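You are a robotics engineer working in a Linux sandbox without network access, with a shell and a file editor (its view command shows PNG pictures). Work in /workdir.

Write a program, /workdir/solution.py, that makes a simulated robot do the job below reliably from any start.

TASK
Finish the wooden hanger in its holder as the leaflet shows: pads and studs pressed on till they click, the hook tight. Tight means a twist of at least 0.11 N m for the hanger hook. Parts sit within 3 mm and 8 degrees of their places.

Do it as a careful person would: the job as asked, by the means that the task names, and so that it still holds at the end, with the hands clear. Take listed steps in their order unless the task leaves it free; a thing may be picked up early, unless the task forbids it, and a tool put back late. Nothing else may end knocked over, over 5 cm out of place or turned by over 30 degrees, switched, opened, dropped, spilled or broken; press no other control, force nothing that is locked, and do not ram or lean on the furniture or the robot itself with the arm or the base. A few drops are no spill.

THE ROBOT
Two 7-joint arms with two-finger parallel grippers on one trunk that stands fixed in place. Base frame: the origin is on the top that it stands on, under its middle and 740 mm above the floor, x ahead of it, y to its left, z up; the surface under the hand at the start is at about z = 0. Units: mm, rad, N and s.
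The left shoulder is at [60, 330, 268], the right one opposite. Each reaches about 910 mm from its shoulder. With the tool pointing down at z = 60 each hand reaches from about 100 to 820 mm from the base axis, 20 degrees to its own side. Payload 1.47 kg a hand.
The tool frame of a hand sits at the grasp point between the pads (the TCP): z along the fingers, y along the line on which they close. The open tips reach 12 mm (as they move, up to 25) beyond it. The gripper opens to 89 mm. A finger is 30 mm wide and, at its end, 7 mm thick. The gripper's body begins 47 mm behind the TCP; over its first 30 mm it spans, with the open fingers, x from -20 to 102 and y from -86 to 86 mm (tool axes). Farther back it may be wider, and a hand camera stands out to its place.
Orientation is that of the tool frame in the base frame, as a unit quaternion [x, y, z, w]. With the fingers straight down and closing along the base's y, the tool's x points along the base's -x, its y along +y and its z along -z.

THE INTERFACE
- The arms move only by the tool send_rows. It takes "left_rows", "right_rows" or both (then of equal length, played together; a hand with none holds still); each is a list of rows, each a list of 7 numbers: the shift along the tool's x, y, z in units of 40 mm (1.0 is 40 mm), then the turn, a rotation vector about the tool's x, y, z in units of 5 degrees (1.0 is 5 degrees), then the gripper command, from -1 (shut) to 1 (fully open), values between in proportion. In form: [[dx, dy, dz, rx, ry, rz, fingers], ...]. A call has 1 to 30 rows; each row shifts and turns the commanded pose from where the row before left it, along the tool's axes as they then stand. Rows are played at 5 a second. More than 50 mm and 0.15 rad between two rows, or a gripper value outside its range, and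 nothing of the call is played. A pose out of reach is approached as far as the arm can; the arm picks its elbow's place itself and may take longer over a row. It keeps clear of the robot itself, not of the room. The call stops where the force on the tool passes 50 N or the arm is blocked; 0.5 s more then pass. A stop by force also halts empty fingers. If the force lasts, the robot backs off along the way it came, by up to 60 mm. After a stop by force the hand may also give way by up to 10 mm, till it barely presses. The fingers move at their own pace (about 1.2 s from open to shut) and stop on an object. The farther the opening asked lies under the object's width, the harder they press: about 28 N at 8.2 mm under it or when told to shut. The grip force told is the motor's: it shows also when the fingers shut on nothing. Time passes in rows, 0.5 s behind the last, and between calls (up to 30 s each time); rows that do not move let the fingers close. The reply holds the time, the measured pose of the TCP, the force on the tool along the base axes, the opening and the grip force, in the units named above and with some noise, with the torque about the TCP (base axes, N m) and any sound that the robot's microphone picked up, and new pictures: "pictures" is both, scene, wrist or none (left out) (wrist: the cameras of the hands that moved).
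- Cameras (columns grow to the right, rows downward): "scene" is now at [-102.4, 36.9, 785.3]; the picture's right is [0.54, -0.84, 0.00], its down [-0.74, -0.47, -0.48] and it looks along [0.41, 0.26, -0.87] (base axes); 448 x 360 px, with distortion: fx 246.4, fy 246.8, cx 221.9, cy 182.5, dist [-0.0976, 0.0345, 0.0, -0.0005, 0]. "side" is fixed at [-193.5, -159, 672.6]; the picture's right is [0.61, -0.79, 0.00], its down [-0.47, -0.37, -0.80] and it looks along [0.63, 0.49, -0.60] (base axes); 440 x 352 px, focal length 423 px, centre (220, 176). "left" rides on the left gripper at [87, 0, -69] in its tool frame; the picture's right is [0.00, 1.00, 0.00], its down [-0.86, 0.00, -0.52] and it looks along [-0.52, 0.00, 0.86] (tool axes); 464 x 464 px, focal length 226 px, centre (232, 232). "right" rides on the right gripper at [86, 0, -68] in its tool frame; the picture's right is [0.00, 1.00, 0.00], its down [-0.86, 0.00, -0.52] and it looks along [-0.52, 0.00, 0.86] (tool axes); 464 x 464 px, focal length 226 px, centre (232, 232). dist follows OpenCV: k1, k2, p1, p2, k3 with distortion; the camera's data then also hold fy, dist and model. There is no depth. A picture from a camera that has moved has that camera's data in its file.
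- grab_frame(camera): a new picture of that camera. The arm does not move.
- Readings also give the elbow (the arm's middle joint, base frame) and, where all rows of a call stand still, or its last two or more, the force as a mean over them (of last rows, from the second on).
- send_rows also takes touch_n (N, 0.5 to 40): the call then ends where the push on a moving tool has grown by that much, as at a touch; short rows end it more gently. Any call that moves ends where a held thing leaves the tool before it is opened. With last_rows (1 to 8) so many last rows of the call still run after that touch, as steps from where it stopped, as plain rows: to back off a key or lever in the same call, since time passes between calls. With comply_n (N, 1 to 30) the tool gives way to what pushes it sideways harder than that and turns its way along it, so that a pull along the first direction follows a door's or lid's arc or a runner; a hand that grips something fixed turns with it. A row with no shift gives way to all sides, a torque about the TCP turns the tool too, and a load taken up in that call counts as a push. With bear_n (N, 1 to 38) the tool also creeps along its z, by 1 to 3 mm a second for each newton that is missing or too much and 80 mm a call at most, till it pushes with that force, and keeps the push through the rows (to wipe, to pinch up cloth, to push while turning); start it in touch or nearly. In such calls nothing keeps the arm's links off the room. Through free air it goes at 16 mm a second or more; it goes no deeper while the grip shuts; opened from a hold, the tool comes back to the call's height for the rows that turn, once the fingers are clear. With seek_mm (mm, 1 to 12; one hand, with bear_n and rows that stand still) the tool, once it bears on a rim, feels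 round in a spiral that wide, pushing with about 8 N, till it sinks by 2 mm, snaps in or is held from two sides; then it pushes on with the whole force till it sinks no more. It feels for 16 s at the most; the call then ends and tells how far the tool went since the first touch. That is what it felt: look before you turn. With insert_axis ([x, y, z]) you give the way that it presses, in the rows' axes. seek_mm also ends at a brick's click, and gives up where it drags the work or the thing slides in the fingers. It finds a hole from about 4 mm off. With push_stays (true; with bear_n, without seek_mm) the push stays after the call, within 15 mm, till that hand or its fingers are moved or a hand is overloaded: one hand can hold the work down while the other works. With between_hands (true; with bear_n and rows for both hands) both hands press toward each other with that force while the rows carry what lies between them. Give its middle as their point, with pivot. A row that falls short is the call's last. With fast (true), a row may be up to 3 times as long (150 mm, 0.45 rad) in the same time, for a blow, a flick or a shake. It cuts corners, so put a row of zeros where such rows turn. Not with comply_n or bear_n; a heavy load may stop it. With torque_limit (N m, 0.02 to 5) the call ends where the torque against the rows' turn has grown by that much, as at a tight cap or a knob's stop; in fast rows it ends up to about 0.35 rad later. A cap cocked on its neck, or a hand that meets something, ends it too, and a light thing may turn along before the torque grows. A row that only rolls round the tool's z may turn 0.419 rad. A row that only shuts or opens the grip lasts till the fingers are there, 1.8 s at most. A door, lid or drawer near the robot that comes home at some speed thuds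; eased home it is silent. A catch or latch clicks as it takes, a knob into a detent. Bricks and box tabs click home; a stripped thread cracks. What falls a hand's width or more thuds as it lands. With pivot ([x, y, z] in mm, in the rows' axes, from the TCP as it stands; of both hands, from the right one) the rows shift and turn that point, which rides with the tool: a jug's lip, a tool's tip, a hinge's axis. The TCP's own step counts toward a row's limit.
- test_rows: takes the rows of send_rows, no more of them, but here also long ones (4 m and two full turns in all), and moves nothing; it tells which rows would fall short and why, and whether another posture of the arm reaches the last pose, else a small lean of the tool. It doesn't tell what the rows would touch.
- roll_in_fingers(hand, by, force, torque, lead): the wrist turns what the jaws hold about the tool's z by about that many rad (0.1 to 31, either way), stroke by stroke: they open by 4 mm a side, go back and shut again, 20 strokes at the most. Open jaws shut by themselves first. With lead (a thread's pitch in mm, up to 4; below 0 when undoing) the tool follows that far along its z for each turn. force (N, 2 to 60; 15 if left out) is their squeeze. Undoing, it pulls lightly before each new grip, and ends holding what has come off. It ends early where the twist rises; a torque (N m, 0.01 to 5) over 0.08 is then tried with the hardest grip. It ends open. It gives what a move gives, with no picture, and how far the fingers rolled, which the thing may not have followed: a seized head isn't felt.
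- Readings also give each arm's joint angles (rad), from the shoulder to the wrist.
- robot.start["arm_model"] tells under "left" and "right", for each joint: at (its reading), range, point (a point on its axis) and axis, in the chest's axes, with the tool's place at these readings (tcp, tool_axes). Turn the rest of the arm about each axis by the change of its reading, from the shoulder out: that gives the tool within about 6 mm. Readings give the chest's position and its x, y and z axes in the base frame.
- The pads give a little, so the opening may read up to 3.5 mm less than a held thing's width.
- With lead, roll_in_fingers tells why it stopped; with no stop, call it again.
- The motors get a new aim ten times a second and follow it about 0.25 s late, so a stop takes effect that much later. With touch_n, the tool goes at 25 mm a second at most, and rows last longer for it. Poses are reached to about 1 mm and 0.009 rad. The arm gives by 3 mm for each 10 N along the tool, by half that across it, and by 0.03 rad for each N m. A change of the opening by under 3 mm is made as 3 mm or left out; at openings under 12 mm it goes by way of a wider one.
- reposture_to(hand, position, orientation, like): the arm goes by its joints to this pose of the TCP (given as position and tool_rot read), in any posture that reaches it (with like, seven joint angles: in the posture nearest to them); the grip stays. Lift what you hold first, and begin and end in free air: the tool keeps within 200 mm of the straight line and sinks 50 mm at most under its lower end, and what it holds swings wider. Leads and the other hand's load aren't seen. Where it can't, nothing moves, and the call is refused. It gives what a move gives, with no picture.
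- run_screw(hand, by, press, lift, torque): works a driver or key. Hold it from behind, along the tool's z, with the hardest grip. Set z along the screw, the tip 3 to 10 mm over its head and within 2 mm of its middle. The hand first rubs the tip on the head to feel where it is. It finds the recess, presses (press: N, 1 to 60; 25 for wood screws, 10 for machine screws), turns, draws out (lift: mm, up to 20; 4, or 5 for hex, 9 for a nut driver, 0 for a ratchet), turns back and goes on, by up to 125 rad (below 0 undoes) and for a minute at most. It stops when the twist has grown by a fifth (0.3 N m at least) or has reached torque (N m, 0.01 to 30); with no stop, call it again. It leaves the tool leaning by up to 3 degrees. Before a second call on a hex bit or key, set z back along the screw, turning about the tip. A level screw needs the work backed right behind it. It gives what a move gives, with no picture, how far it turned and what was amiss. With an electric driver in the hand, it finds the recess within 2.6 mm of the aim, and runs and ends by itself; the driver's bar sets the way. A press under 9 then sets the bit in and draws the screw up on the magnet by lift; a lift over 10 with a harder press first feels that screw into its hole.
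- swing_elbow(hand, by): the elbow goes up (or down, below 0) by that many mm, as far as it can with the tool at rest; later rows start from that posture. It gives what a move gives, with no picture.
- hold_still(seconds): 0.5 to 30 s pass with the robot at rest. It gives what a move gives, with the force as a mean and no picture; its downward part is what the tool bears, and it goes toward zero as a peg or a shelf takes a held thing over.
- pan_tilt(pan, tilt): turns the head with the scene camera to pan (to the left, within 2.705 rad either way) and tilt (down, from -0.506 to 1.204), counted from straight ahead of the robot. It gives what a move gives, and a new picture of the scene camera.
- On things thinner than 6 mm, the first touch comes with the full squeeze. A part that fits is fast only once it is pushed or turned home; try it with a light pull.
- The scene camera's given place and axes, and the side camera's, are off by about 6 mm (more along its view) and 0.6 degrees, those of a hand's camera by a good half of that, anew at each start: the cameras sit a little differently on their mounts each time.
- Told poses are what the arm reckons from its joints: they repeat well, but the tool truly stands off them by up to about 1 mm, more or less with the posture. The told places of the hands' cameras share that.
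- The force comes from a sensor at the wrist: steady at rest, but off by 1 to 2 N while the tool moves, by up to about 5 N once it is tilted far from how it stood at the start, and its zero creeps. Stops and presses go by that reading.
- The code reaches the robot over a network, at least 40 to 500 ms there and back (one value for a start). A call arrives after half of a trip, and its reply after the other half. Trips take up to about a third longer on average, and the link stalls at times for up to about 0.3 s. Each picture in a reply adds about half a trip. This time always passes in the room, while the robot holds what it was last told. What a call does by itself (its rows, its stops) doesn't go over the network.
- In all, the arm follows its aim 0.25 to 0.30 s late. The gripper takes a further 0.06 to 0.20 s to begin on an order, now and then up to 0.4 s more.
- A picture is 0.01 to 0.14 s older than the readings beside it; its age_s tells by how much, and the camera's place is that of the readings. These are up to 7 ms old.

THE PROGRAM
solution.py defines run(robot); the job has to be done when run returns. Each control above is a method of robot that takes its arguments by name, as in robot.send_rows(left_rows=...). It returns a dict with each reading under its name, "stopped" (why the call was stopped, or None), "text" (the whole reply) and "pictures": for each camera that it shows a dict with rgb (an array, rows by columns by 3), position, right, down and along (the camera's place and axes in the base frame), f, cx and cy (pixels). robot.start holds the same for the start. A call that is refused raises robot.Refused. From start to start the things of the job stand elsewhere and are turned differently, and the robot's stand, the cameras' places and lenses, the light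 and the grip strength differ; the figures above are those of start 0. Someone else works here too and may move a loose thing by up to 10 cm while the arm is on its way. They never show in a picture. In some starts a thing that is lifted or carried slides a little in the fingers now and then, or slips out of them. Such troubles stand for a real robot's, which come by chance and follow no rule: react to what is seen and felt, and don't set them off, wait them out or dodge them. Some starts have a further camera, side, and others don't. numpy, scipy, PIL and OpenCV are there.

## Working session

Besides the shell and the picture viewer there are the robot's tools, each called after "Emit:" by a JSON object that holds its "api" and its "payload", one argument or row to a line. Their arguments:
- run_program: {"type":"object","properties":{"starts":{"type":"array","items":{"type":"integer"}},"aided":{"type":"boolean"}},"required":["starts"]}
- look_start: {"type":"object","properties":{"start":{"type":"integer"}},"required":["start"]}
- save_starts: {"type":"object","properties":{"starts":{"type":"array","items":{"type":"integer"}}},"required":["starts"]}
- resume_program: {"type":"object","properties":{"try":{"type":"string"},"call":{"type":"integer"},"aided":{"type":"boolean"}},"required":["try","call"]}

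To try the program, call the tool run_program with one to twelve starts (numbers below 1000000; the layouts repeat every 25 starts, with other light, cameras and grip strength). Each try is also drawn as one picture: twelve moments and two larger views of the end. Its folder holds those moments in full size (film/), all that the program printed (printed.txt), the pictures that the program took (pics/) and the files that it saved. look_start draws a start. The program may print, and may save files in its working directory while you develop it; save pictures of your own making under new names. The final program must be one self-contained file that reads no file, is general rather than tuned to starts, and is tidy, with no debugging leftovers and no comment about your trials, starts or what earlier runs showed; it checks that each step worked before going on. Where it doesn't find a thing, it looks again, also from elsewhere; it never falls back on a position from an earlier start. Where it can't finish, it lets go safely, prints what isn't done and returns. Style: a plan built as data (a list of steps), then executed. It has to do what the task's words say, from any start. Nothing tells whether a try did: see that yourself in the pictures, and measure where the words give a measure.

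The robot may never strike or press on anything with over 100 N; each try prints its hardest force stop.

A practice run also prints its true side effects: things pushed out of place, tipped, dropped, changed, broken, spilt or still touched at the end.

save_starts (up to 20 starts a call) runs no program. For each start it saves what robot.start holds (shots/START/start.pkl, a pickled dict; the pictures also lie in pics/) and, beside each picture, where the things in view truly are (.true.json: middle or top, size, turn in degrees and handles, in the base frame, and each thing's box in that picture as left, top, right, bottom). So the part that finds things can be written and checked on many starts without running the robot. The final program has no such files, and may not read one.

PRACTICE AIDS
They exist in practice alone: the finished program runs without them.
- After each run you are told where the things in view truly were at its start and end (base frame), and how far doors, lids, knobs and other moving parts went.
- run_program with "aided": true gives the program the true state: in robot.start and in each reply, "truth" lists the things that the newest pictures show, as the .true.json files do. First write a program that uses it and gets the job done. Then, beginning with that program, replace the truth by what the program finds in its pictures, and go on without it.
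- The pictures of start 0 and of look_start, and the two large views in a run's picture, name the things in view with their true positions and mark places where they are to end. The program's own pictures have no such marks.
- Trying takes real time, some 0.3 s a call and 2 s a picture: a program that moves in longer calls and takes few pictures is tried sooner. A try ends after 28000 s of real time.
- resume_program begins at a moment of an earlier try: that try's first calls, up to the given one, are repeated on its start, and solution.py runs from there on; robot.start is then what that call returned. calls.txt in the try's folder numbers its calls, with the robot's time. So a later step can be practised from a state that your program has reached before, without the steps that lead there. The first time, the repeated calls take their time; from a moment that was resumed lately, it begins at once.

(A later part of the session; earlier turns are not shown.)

```bash
cd /workdir; cut -c1-230 runs/*/log.txt
```

```text
parts [0, 1, 2, 3, 4, 5, 6] pad upright [245. 374. 104.] 0.90; pad upright [332. 386.  32.] 0.90; size ring upright [332. 133.   7.] 0.90; hook lying right [ 381.  226. -134.] 0.74; stud lying [204. 101. 104.] 0.89; stud lying [29
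hanger [ 447.7  190.5 -104. ] [([448.0, 189.0, 75.0], -104.0)] mount [-1.   0.2 -1.2] [0.65, -0.14, -0.6]
 see [11, 12] True stud lying [294.3 222.2  -6. ] 0.86 ([294.0, 221.0, 8.0], -5.0, 89)
t=105.8 left SHIFT stud r258b-25z26y19p-0 w 16 34 -> r471b-47z26y62p-0 [380. -15.  15.]
 see [11, 12, 13] True stud lying [293.2 222.   -5.7] 0.85 ([294.0, 221.0, 8.0], -5.0, 89)
    {'touch_n': 2.5} [ 0.2  0.5 -0.1] F [-0.3  0.3 -0.3] o 16.0  stopped in row 7 (left hand): the force on the tool changed  
 see [14, 15] True stud lying [380.6 -18.1  16.8] 0.93 ([382.0, -19.0, 8.0], -67.0, 87)
t=150.4 left TURN stud r465b-49z27y66p-60 w 16 38 -> r451b-48z32y78p30 [345. -15.  30.]
 see [14, 15, 16] True stud lying [380.5 -17.9  16.6] 0.92 ([382.0, -19.0, 8.0], -67.0, 87)
    {'touch_n': 2.5} [-2.   1.   1.3] F [-0.1  0.5  0.2] o 15.7  stopped in row 7 (left hand): the force on the tool changed  
 see [17, 18] True stud inverted [346.2 -13.6  -0.2] 0.87 ([347.0, -15.0, 13.0], 9.0, 0)
t=192.9 left TURN stud r432b-53z27y52p-60 w 16 38 -> r460b-55z32y70p30 [310. -50.  15.]
 see [17, 18, 19] True stud inverted [345.9 -13.4   7.2] 0.89 ([347.0, -15.0, 13.0], 9.0, 0)
    {'touch_n': 2.5} [-0.   1.2  0.6] F [-0.3 -0.1  0.1] o 15.2  stopped in row 8 (left hand): the force on the tool changed  
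 see [20, 21] True stud lying [ 310.3  -48.8 -157.6] 0.83 ([311.0, -51.0, 8.0], 95.0, 89)
t=234.7 left SHIFT stud r454b-57z26y79p-0 w 16 34 -> r504b-56z26y-64p-0 [345. -85.  60.]
 see [20, 21, 22] True stud lying [ 310.4  -50.2 -171.6] 0.83 ([311.0, -51.0, 8.0], 95.0, 89)
!! press on the left stud: the stud is not turned as it seemed to be
 see [20, 21, 22] True stud lying [ 310.4  -50.2 -171.6] 0.83 ([311.0, -51.0, 8.0], 95.0, 89)
t=242.3 left SHIFT stud r455b-57z26y-115p-0 w 16 34 -> r467b-63z26y-72p-0 [ 275.  -85. -135.]
 see [21, 22, 23] True stud lying [ 311.5  -49.7 -164.7] 0.87 ([311.0, -51.0, 8.0], 95.0, 89)
    {'touch_n': 2.5} [ 0.2 -0.  -0.3] F [-0.3  0.   0.3] o 15.7  stopped in row 8 (left hand): the force on the tool changed  
 see [24, 25] True stud lying [ 275.5  -85.2 -134.7] 0.9 ([275.0, -87.0, 8.0], 127.0, 87)
t=285.0 left TURN stud r462b-60z27y-74p-60 w 16 38 -> r459b-59z32y-76p30 [ 310.  -50. -135.]
 see [24, 25, 26] True stud lying [ 275.6  -85.2 -135.3] 0.91 ([275.0, -87.0, 8.0], 127.0, 87)
    {'touch_n': 2.5} [ 0.9 -0.7  1. ] F [-0.5 -0.2 -0.3] o 15.7  stopped in row 7 (left hand): the force on the tool changed  
 see [27, 28] True stud inverted [308.6 -50.2  -0.6] 0.88 ([309.0, -52.0, 13.0], 67.0, 0)
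t=325.7 left TURN stud r442b-59z27y59p-60 w 16 38 -> r474b-61z32y61p30 [275. -85.   0.]
 see [27, 28, 29] True stud inverted [308.2 -50.2   5. ] 0.89 ([309.0, -52.0, 13.0], 67.0, 0)
    {'touch_n': 2.5} [-0.6  1.2 -0.1] F [0.  0.2 0.3] o 15.7  stopped in row 8 (left hand): the force on the tool changed  
 see [30, 31] True stud lying [275.1 -83.4 178.7] 0.9 ([276.0, -85.0, 8.0], 87.0, 87)
t=365.9 left SHIFT stud r466b-63z26y-119p-0 w 16 34 -> r467b-63z26y-72p-0 [ 275.  -85. -135.]
 see [30, 31, 32] True stud lying [276.4 -83.6 178.1] 0.89 ([276.0, -85.0, 8.0], 87.0, 87)
    {'touch_n': 2.5} [0.  0.4 0.1] F [-0.1  0.   0.2] o 15.7  stopped in row 8 (left hand): the force on the tool changed  
 see [33, 34] True stud lying [ 275.2  -84.1 -134.6] 0.9 ([275.0, -86.0, 8.0], 133.0, 87)
t=406.2 left TURN stud r461b-60z27y-74p-60 w 16 38 -> r459b-59z32y-76p30 [ 310.  -50. -135.]
 see [33, 34, 35] True stud lying [ 275.3  -84.2 -134.6] 0.91 ([275.0, -86.0, 8.0], 133.0, 87)
    {'touch_n': 2.5} [ 1.2 -0.2  1.4] F [ 0.1 -0.1  0.4] o 16.0  stopped in row 7 (left hand): the force on the tool changed  
 see [36, 37] True stud inverted [311.8 -49.9   2.4] 0.88 ([312.0, -51.0, 13.0], 112.0, 0)
t=446.8 left TURN stud r444b-59z27y61p-60 w 16 38 -> r460b-55z32y70p30 [310. -50.  15.]
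 see [36, 37, 38] True stud inverted [311.4 -49.9   6.4] 0.89 ([312.0, -51.0, 13.0], 112.0, 0)
    {'touch_n': 2.5} [ 0.3  0.6 -0.5] F [0.  0.2 0. ] o 15.7  stopped in row 8 (left hand): the force on the tool changed  
 see [39, 40] True stud lying [ 309.7  -49.5 -158.1] 0.85 ([311.0, -52.0, 8.0], 106.0, 87)
t=487.5 left SHIFT stud r454b-57z26y-101p-0 w 16 34 -> r467b-63z26y-72p-0 [ 275.  -85. -135.]
 see [39, 40, 41] True stud lying [ 311.3  -49.9 -161.8] 0.86 ([311.0, -52.0, 8.0], 106.0, 87)
    {'touch_n': 2.5} [-0.3  0.7  0.6] F [0.  0.1 0.3] o 16.0  stopped in row 8 (left hand): the force on the tool changed  
 see [42, 43] True stud lying [ 275.6  -84.9 -135.4] 0.9 ([275.0, -87.0, 8.0], 135.0, 87)
t=526.3 left TURN stud r462b-60z27y-75p-60 w 16 38 -> r459b-59z32y-76p30 [ 310.  -50. -135.]
 see [42, 43, 44] True stud lying [ 275.5  -85.1 -135.4] 0.91 ([275.0, -87.0, 8.0], 135.0, 87)
    {'touch_n': 2.5} [ 0.4 -0.   0.7] F [-0.2  0.   0.4] o 15.7  stopped in row 8 (left hand): the force on the tool changed  
 see [45, 46] True stud inverted [310.  -49.6   6. ] 0.87 ([310.0, -51.0, 13.0], 155.0, 0)
t=568.2 left TURN stud r444b-59z27y65p-60 w 16 38 -> r460b-55z32y70p30 [310. -50.  15.]
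 see [45, 46, 47] True stud inverted [309.4 -49.7   1.7] 0.89 ([310.0, -51.0, 13.0], 155.0, 0)
    {'touch_n': 2.5} [-0.4  1.7 -0.8] F [-0.6  0.   0.2] o 15.7  stopped in row 8 (left hand): the force on the tool changed  
 see [48, 49] True stud lying [ 311.1  -49.6 -157.9] 0.85 ([312.0, -52.0, 8.0], 111.0, 87)
t=608.1 left SHIFT stud r455b-57z26y-101p-0 w 16 34 -> r475b-53z26y53p-0 [345. -50.   0.]
 see [48, 49, 50] True stud lying [ 312.5  -50.  -161.9] 0.86 ([312.0, -52.0, 8.0], 111.0, 87)
    {'touch_n': 2.5} [-0.2  0.3  0.5] F [-0.3 -0.2  0.1] o 15.7  stopped in row 8 (left hand): the force on the tool changed  
 see [51, 52] True stud lying [345.  -48.3   0.3] 0.93 ([346.0, -49.0, 8.0], -83.0, 87)
t=650.8 left TURN stud r463b-55z27y55p-60 w 16 38 -> r461b-54z32y69p30 [310. -50.  15.]
 see [51, 52, 53] True stud lying [345.  -48.1  -0.4] 0.93 ([346.0, -49.0, 8.0], -83.0, 87)
    {'touch_n': 2.5} [-1.2  0.7  1.3] F [-0.1  0.   0.1] o 15.7  stopped in row 8 (left hand): the force on the tool changed  
 see [54, 55] True stud inverted [308.6 -49.2   4.2] 0.87 ([309.0, -50.0, 13.0], -4.0, 0)
t=691.6 left TURN stud r443b-59z27y64p-60 w 16 38 -> r474b-61z32y61p30 [275. -85.   0.]
 see [54, 55, 56] True stud inverted [308.3 -49.   -5.2] 0.89 ([309.0, -50.0, 13.0], -4.0, 0)
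    {'touch_n': 2.5} [-0.5  0.6  0.2] F [-0.4 -0.1  0.4] o 15.7  stopped in row 8 (left hand): the force on the tool changed  
!! Stopped: could not press on the left stud
!! Not done: press on the left stud; press on the right stud; press on the left pad; press on the right pad; slip the size ring over the post; screw the hook tight
cpu 32
```

```bash
cd /workdir && ls && wc -l src/*.py && cat src/00_head.py src/10_shapes.py src/15_parts.py
```

```text
build.sh
dev.py
e4.py
e5.py
e6.py
e7.py
ed.py
exp_base.py
kin0.py
last.sh
layouts.py
lib.py
mont.py
pics
plantest.py
r2.py
rect.py
runs
sfm.py
sfm0.pkl
shots
show_truth.py
sn.py
solution.py
src
start0
t.py
t2.py
truthlib.py
v
   76 src/00_head.py
  135 src/10_shapes.py
  152 src/15_parts.py
   68 src/30_world.py
  144 src/40_kinematics.py
  111 src/50_planner.py
  133 src/60_arm.py
  304 src/65_vision.py
  132 src/70_eyes.py
  272 src/80_job.py
 1527 total
"""Finishes the wooden hanger: studs, pads, size ring and hook, in the leaflet's order.

Lengths are in mm, angles in rad, forces in N. A pose is a 4 x 4 matrix in the base frame.
"""
import itertools
from dataclasses import dataclass, field, replace
from typing import Callable

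import cv2
import numpy as np
from scipy import ndimage
from scipy.spatial import ConvexHull
from scipy.spatial.transform import Rotation

DEG = np.pi / 180
UP = np.array([0.0, 0.0, 1.0])


class Trouble(Exception):
    """Something did not work out; the step may be tried afresh."""


# ---------------------------------------------------------------- poses

def pose(place=(0, 0, 0), turn=(0, 0, 0)):
    """Pose from a place and a rotation vector."""
    result = np.eye(4)
    result[:3, :3] = cv2.Rodrigues(np.array(turn, float))[0]
    result[:3, 3] = place
    return result


def flat_pose(x, y, yaw):
    return pose((x, y, 0), (0, 0, yaw))


def moved(frame, shift):
    """The pose, or the poses, shifted along the base axes."""
    result = np.array(frame, float)
    result[..., :3, 3] += shift
    return result


def apply(frame, points):
    return np.asarray(points, float) @ np.swapaxes(frame[..., :3, :3], -1, -2) + frame[..., None, :3, 3]


def inverse(frame):
    return np.linalg.inv(frame)


def unit(vector):
    return vector / np.maximum(np.linalg.norm(vector, axis=-1, keepdims=True), 1e-9)


def heading(yaw):
    return np.array([np.cos(yaw), np.sin(yaw), 0.0])


def azimuth(vector):
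    return np.arctan2(vector[1], vector[0])


def wrap(angle):
    return (angle + np.pi) % (2 * np.pi) - np.pi


def turn_between(first, second):
    """Rotation vector from one pose to another, in the axes of the first."""
    return Rotation.from_matrix(np.swapaxes(first[..., :3, :3], -1, -2) @ second[..., :3, :3]).as_rotvec()


def tool_pose(place, yaw, pitch=0.0):
    """Fingers down, the camera's side toward yaw; pitch leans the wrist toward the camera's side."""
    return pose(place, (0, 0, yaw)) @ pose(turn=(np.pi, 0, 0)) @ pose(turn=(0, -pitch, 0))


# ---------------------------------------------------------------- shapes

BEVELS = unit(np.array([way for way in itertools.product((-1.0, 0.0, 1.0), repeat=3) if any(way) and way[2] >= 0]))


class Solid:
    """A convex body. A shape is a list of them."""

    def __init__(self, corners):
        hull = ConvexHull(corners)
        self.corners = hull.points[hull.vertices]
        self.normals = np.unique(np.vstack([hull.equations[:, :3], BEVELS]).round(4), axis=0)
        self.offsets = (self.corners @ self.normals.T).max(0)
        self.middle = (self.corners.min(0) + self.corners.max(0)) / 2
        self.half = self.corners.max(0) - self.middle
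        faces = hull.equations[:, :3]
        self.creases = [hull.points[np.delete(hull.simplices[face], corner)]
                        for (face, corner), other in np.ndenumerate(hull.neighbors)
                        if face < other and faces[face] @ faces[other] < 0.82]

    def distance(self, points):
        return (points @ self.normals.T - self.offsets).max(-1)

    def cast(self, origin, rays):
        """How far each ray goes until it enters (inf where it misses), and the normal there."""
        rate = rays @ self.normals.T + 1e-12
        reach = (self.offsets - self.normals @ origin) / rate
        entries = np.where(rate < 0, reach, -np.inf)
        entry, leaving = entries.max(1), np.where(rate > 0, reach, np.inf).min(1)
        return np.where((entry > 0) & (entry < leaving), entry, np.inf), self.normals[entries.argmax(1)]


def cast(shape, origin, rays):
    depth, normals = np.full(len(rays), np.inf), np.zeros((len(rays), 3))
    for solid in shape:
        reach, facing = solid.cast(origin, rays)
        nearer = reach < depth
        depth[nearer], normals[nearer] = reach[nearer], facing[nearer]
    return depth, normals


def placed(shape, frame):
    return [Solid(apply(frame, solid.corners)) for solid in shape]


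def corners_of(shape):
    return np.vstack([solid.corners for solid in shape])


def grounded(corners):
    """The body round these corners, with all that lies under it."""
    return Solid(np.vstack([corners, corners * (1, 1, 0) - 20 * UP]))


def box(xs, ys, zs):
    return Solid(list(itertools.product(xs, ys, zs)))


def lathe(*profile, at=(0, 0)):
    """Round body from (height, radius) pairs."""
    return Solid([(*at, z) + radius * heading(k * np.pi / 10) for z, radius in profile for k in range(20)])


def wire(path, radius):
    """Bent rod along (x, z) points."""
    path = np.array([(x, 0, z) for x, z in path], float)
    across = np.cross(unit(np.gradient(path, axis=0)), (0, 1, 0))
    rims = [[point + radius * (np.cos(a) * side + (0, np.sin(a), 0)) for a in np.arange(12) * np.pi / 6]
            for point, side in zip(path, across)]
    return [Solid(first + second) for first, second in zip(rims, rims[1:])]


def plank(outline, side=1):
    """Piece of the hanger's board from (x, z) points."""
    return Solid([(side * x, y, z) for x, z in outline for y in (-6, 6)])


# The hanger's frame: x along it to the robot's right, y away from the robot, the origin on the table.
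BOARD = [plank([(-20, 79), (20, 79), (20, 106), (16, 110), (-16, 110), (-20, 106)])] + [
    plank(outline, side) for side in (-1, 1) for outline in (
        [(100, 12), (150, 12), (150, 46), (146, 50), (100, 50)],
        [(100, 25), (100, 50), (77, 78), (55, 78), (55, 55.4)],
        [(55, 55.4), (55, 78), (20, 106), (20, 79)])]
PINS = [lathe((110, 4.5), (126, 4.5)), lathe((126, 3), (138, 3))] + [
    lathe((z, 2.5), (z + 7, 2.5), at=(side * x, 0)) for side in (-1, 1) for x, z in ((67, 78), (124, 50))]
HOLDER = [box((-160, 160), (-35, 35), (0, 12))] + [box((-70, 70), (6.5 * side, 22 * side), (12, 50)) for side in (-1, 1)]
HANGER = BOARD + PINS + HOLDER

# The leaflet's frame: like the hanger's, from the middle of its lower edge. What lies behind it is kept out of.
LEAFLET = [Solid([(x, y, z) for x in (-210, 210) for y, z in ((0, 2), (4, 0), (139, 265), (143, 263))])]
BEHIND_LEAFLET = [Solid(apply(flat_pose(0, 185, yaw), box((-900, 900), (0, 600), (0, 1200)).corners)) for yaw in (-0.2, 0.2)]

ARM_FOOT = [lathe((0, 67), (330, 67)), box((-115, 0), (-30, 30), (0, 70))]


# ---------------------------------------------------------------- the hand

WIDE_OPEN = 88.8


def tip_reach(opening):
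    """How far the fingertips reach beyond the TCP: they swing out as they close."""
    return np.sqrt(55 ** 2 - (opening / 2 - 8.9) ** 2) - 30.04


def balls(xs, ys, zs, radius):
    return [(*place, radius) for place in itertools.product(xs, ys, zs)]


def hand_balls(opening):
    """Balls (x, y, z, radius) in the tool frame that cover the hand, its camera and the flange."""
    tip, half = tip_reach(opening), opening / 2
    cover = balls((-13, 0, 13), np.linspace(-40, 40, 6), (-58, -74), 15)
    cover += balls((-15, 15), np.linspace(-33, 33, 4), (-95, -120, -145), 24)
    cover += balls((-41,), (0,), (-95, -112), 24) + balls((0,), (0,), (-175, -215, -255), 54)
    cover += [(94, 0, -84, 24), (70, 0, -102, 12), (55, 0, -112, 12), (42, 0, -120, 12)]
    for side in (-1, 1):
        cover += balls(np.linspace(-14, 14, 6), (side * (half + 3.5),), tip - np.linspace(2, 44, 7), 4)
        cover += balls((-6, 6), (side * (half + 8),), tip - np.linspace(14, 44, 4), 6)
        knuckle = np.linspace((0, side * (half + 8), tip - 50), (0, side * (47 + 0.36 * opening), -44 - 0.3 * opening), 4)
        cover += [(*place, 11) for place in knuckle] + balls((-7, 7), (side * (0.6 * half + 10),), (tip - 58,), 12)
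    return np.array(cover)


def hand_shape(opening):
    """What the hand hides in its own camera's pictures."""
    tip, half = tip_reach(opening), opening / 2
    shape = [box((-28, 28), (-54, 54), (-110, -46))]
    for side in (-1, 1):
        shape.append(box((-17, 17), (side * (half - 1), side * (half + 12)), (tip - 62, tip + 1)))
        shape.append(Solid([(x, side * y, z) for x in (-10, 10) for y, z in (
            (half + 16, tip - 36), (half, tip - 40), (8, -50), (58 + 0.36 * opening, -36 - 0.3 * opening), (50, -95))]))
    return shape


# ---------------------------------------------------------------- the parts and the ways to grip them

FIT, TURN, SHIFT = range(3)


@dataclass(eq=False)
class Grip:
    """One way to take a resting part: to fit it, to turn it onto another face or only to shift it."""
    purpose: int
    tool: np.ndarray        # tool pose in the frame of the part's place on the table
    width: float            # of the part between the fingers
    opening: float          # of the fingers on their way down
    cost: float = 0.0
    slack: float = 3.0      # by how much the opening may differ from the width in a good grip
    rest_after: str = None
    tool_after: np.ndarray = None


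@dataclass(eq=False)
class Kind:
    """A part's frame has its origin in the middle of its foot, with z up when it is fitted."""
    name: str
    colour: str
    shape: list
    symmetry: int           # number of turns about z that leave it the same
    rests: dict             # how it can rest: its pose in the frame of its place on the table
    grips: dict = field(default_factory=dict)

    @property
    def height(self):
        return corners_of(self.shape)[:, 2].max()

    def allow(self, rest, grips, rest_after=None):
        for grip in grips:
            grip.rest_after = rest_after or rest
            grip.tool_after = self.rests[grip.rest_after] @ inverse(self.rests[rest]) @ grip.tool
            self.grips.setdefault(rest, []).append(grip)


@dataclass(eq=False)
class Part:
    kind: Kind
    rest: str
    place: np.ndarray
    support: float = 0.0    # how well the pictures bear it out
    views: list = field(default_factory=list)       # close views since it was last touched
    fitted: bool = False

    @property
    def pose(self):
        return self.place @ self.kind.rests[self.rest]

    @property
    def corners(self):
        return apply(self.pose, corners_of(self.kind.shape))

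    @property
    def middle(self):
        return np.array([*self.place[:2, 3], (self.place[2, 3] + self.corners[:, 2].max()) / 2])

    @property
    def symmetry(self):
        """The number of turns on the table that leave it the same."""
        if abs(self.kind.rests[self.rest][2, 2]) > 0.9:
            return self.kind.symmetry
        return 2 if len(self.kind.shape) == 1 else 1

    def turned_like(self, place):
        """Its place, turned as near to the given one as its symmetry allows."""
        pitch = 2 * np.pi / self.symmetry
        yaw = turn_between(self.place, place)[2]
        return self.place @ flat_pose(0, 0, yaw if self.symmetry > 2 else pitch * round(yaw / pitch))


def lying(length, height, roll=0.0, droop=0.0):
    """On its side, the foot toward +x."""
    return pose((length / 2, 0, height), (0, -np.pi / 2 - droop, 0)) @ pose(turn=(0, 0, roll))


def inverted(length):
    return pose((0, 0, length), (0, np.pi, 0))


def from_above(yaws, tips, width, gaps=(10, 5)):
    """Square grips on an upright part, with the fingertips at that height."""
    return [Grip(FIT, tool_pose((0, 0, tips + tip_reach(width)), yaw * DEG), width, width + 2 * gap, 10 / gap)
            for yaw in yaws for gap in gaps]


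def pinches(point, yaws, width, cost=0.0, slack=3.0, tips=1.5, pitches=(0, 15, -15, 30, -30, -45, -58)):
    """Grips round a point of a part, square or leaning, that are good enough to shift it."""
    grips = []
    for yaw, pitch, gap in itertools.product(yaws, np.array(pitches) * DEG, (9, 4)):
        depth = (point[2] - tips) / (abs(np.sin(pitch)) + np.cos(pitch))
        for aside in [np.sign(pitch) * (15 - depth)] if pitch else (0, -10, 10):
            tool = tool_pose(point, yaw * DEG, pitch) @ pose((-aside, 0, depth - tip_reach(width)))
            grips.append(Grip(SHIFT, tool, width, width + 2 * gap, cost + abs(pitch) + abs(aside) / 15 + 10 / gap, slack))
    return grips


def quarter_turn(face, width, reach=17.5, pitch=60):
    """Grips from the side that bring the face at x = face to the bottom, with the fingertips just above it."""
    tool = tool_pose((face - reach, 0, 1.5), 0, -pitch * DEG) @ pose((15, 0, -tip_reach(width)))
    return [Grip(TURN, tool, width, width + 2 * gap, 10 / gap) for gap in (11, 7)]


ALL_ROUND = range(0, 360, 15)

STUD = Kind("stud", "pale", symmetry=24,
            shape=[lathe((0, 7.8), (10.5, 7.8), (13, 5.5)), lathe((13, 5.5), (16, 5.5)), lathe((16, 5.5), (19, 8), (23, 8), (25, 6))],
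            rests={"upright": pose(), "lying": lying(25, 7.9), "inverted": inverted(25)})
STUD.allow("upright", from_above(ALL_ROUND, 5, 16) + pinches((0, 0, 9), ALL_ROUND, 16))
STUD.allow("lying", quarter_turn(12.5, 16), "upright")
STUD.allow("lying", pinches((0, 0, 8), (0, 180), 16) + pinches((0, 0, 8), (90, 270), 25, cost=0.5)
           + pinches((0, 0, 8), (20, 160, 200, 340), 23, cost=1.5, slack=10)
           + pinches((0, 0, 8), (70, 110, 250, 290), 28, cost=2, slack=14))
STUD.allow("inverted", quarter_turn(8, 16), "lying")
STUD.allow("inverted", pinches((0, 0, 18), ALL_ROUND, 16))

PAD = Kind("pad", "pink", symmetry=2,
           shape=[Solid([(x, side * y, z) for x in (-21, 21) for side in (-1, 1) for y, z in ((18, 12), (18, 24), (12, 30))]),
                  box((-21, 21), (7, 18), (0, 12)), box((-21, 21), (-18, -7), (0, 12))],
           rests={"upright": pose(), "on end": lying(30, 21), "on side": lying(30, 18, np.pi / 2), "inverted": inverted(30)})
PAD.allow("upright", from_above((0, 180), 8, 36))
PAD.allow("on end", quarter_turn(15, 36), "upright")
PAD.allow("on side", quarter_turn(15, 42), "upright")
PAD.allow("inverted", quarter_turn(21, 36), "on end")
for pad_rest, pad_width, pad_length in (("upright", 36, 42), ("inverted", 36, 42), ("on end", 36, 30), ("on side", 42, 30)):
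    PAD.allow(pad_rest, pinches((0, 0, 18), (0, 180), pad_width, tips=5) + pinches((0, 0, 18), (90, 270), pad_length, tips=5))
PAD.allow("upright", pinches((0, 0, 18), (20, 70, 110, 160, 200, 250, 290, 340), 51, cost=2, slack=17, tips=5))

RING = Kind("size ring", "yellow", symmetry=24, shape=[lathe((0, 11), (16, 11))],
            rests={"upright": pose(), "lying": lying(16, 11)})
RING.allow("upright", from_above(ALL_ROUND, 3, 22) + pinches((0, 0, 11), ALL_ROUND, 22))
RING.allow("lying", quarter_turn(8, 22, reach=16), "upright")
RING.allow("lying", pinches((0, 0, 11), (0, 180), 22) + pinches((0, 0, 11), (90, 270), 16))

# The hook's loop is closed on its +x side.
HOOK_LOOP = [(22 * np.cos(a), 58 + 22 * np.sin(a)) for a in np.linspace(-38, 193, 11) * DEG]
HOOK = Kind("hook", "pale", symmetry=1,
            shape=[lathe((0, 11), (4, 11)), lathe((4, 8), (15, 8), (19, 2.5))] + wire([(0, 18), (0, 29)] + HOOK_LOOP, 2),
            rests={"upright": pose(), "lying left": lying(82, 10.9, np.pi / 2, 6.5 * DEG),
                   "lying right": lying(82, 10.9, -np.pi / 2, 6.5 * DEG)})
HOOK.allow("upright", from_above((0, 180), 40, 4, gaps=(18, 10)) + pinches((0, 0, 72), (0, 180), 4, tips=45))
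for hook_rest in ("lying left", "lying right"):
    HOOK.allow(hook_rest, quarter_turn(41, 16, reach=15, pitch=63), "upright")
    HOOK.allow(hook_rest, pinches((36, 0, 11), (0, 180), 22))
    # With one finger inside the loop and the fingertips on the table.
    HOOK.allow(hook_rest, [Grip(SHIFT, tool_pose((-17, 0, tip_reach(12)) + 18 * heading(way * DEG), (way + side) * DEG),
                                12, 30, cost=6, slack=6) for way in (135, 160, 180, 200, 225) for side in (-90, 90)])
```

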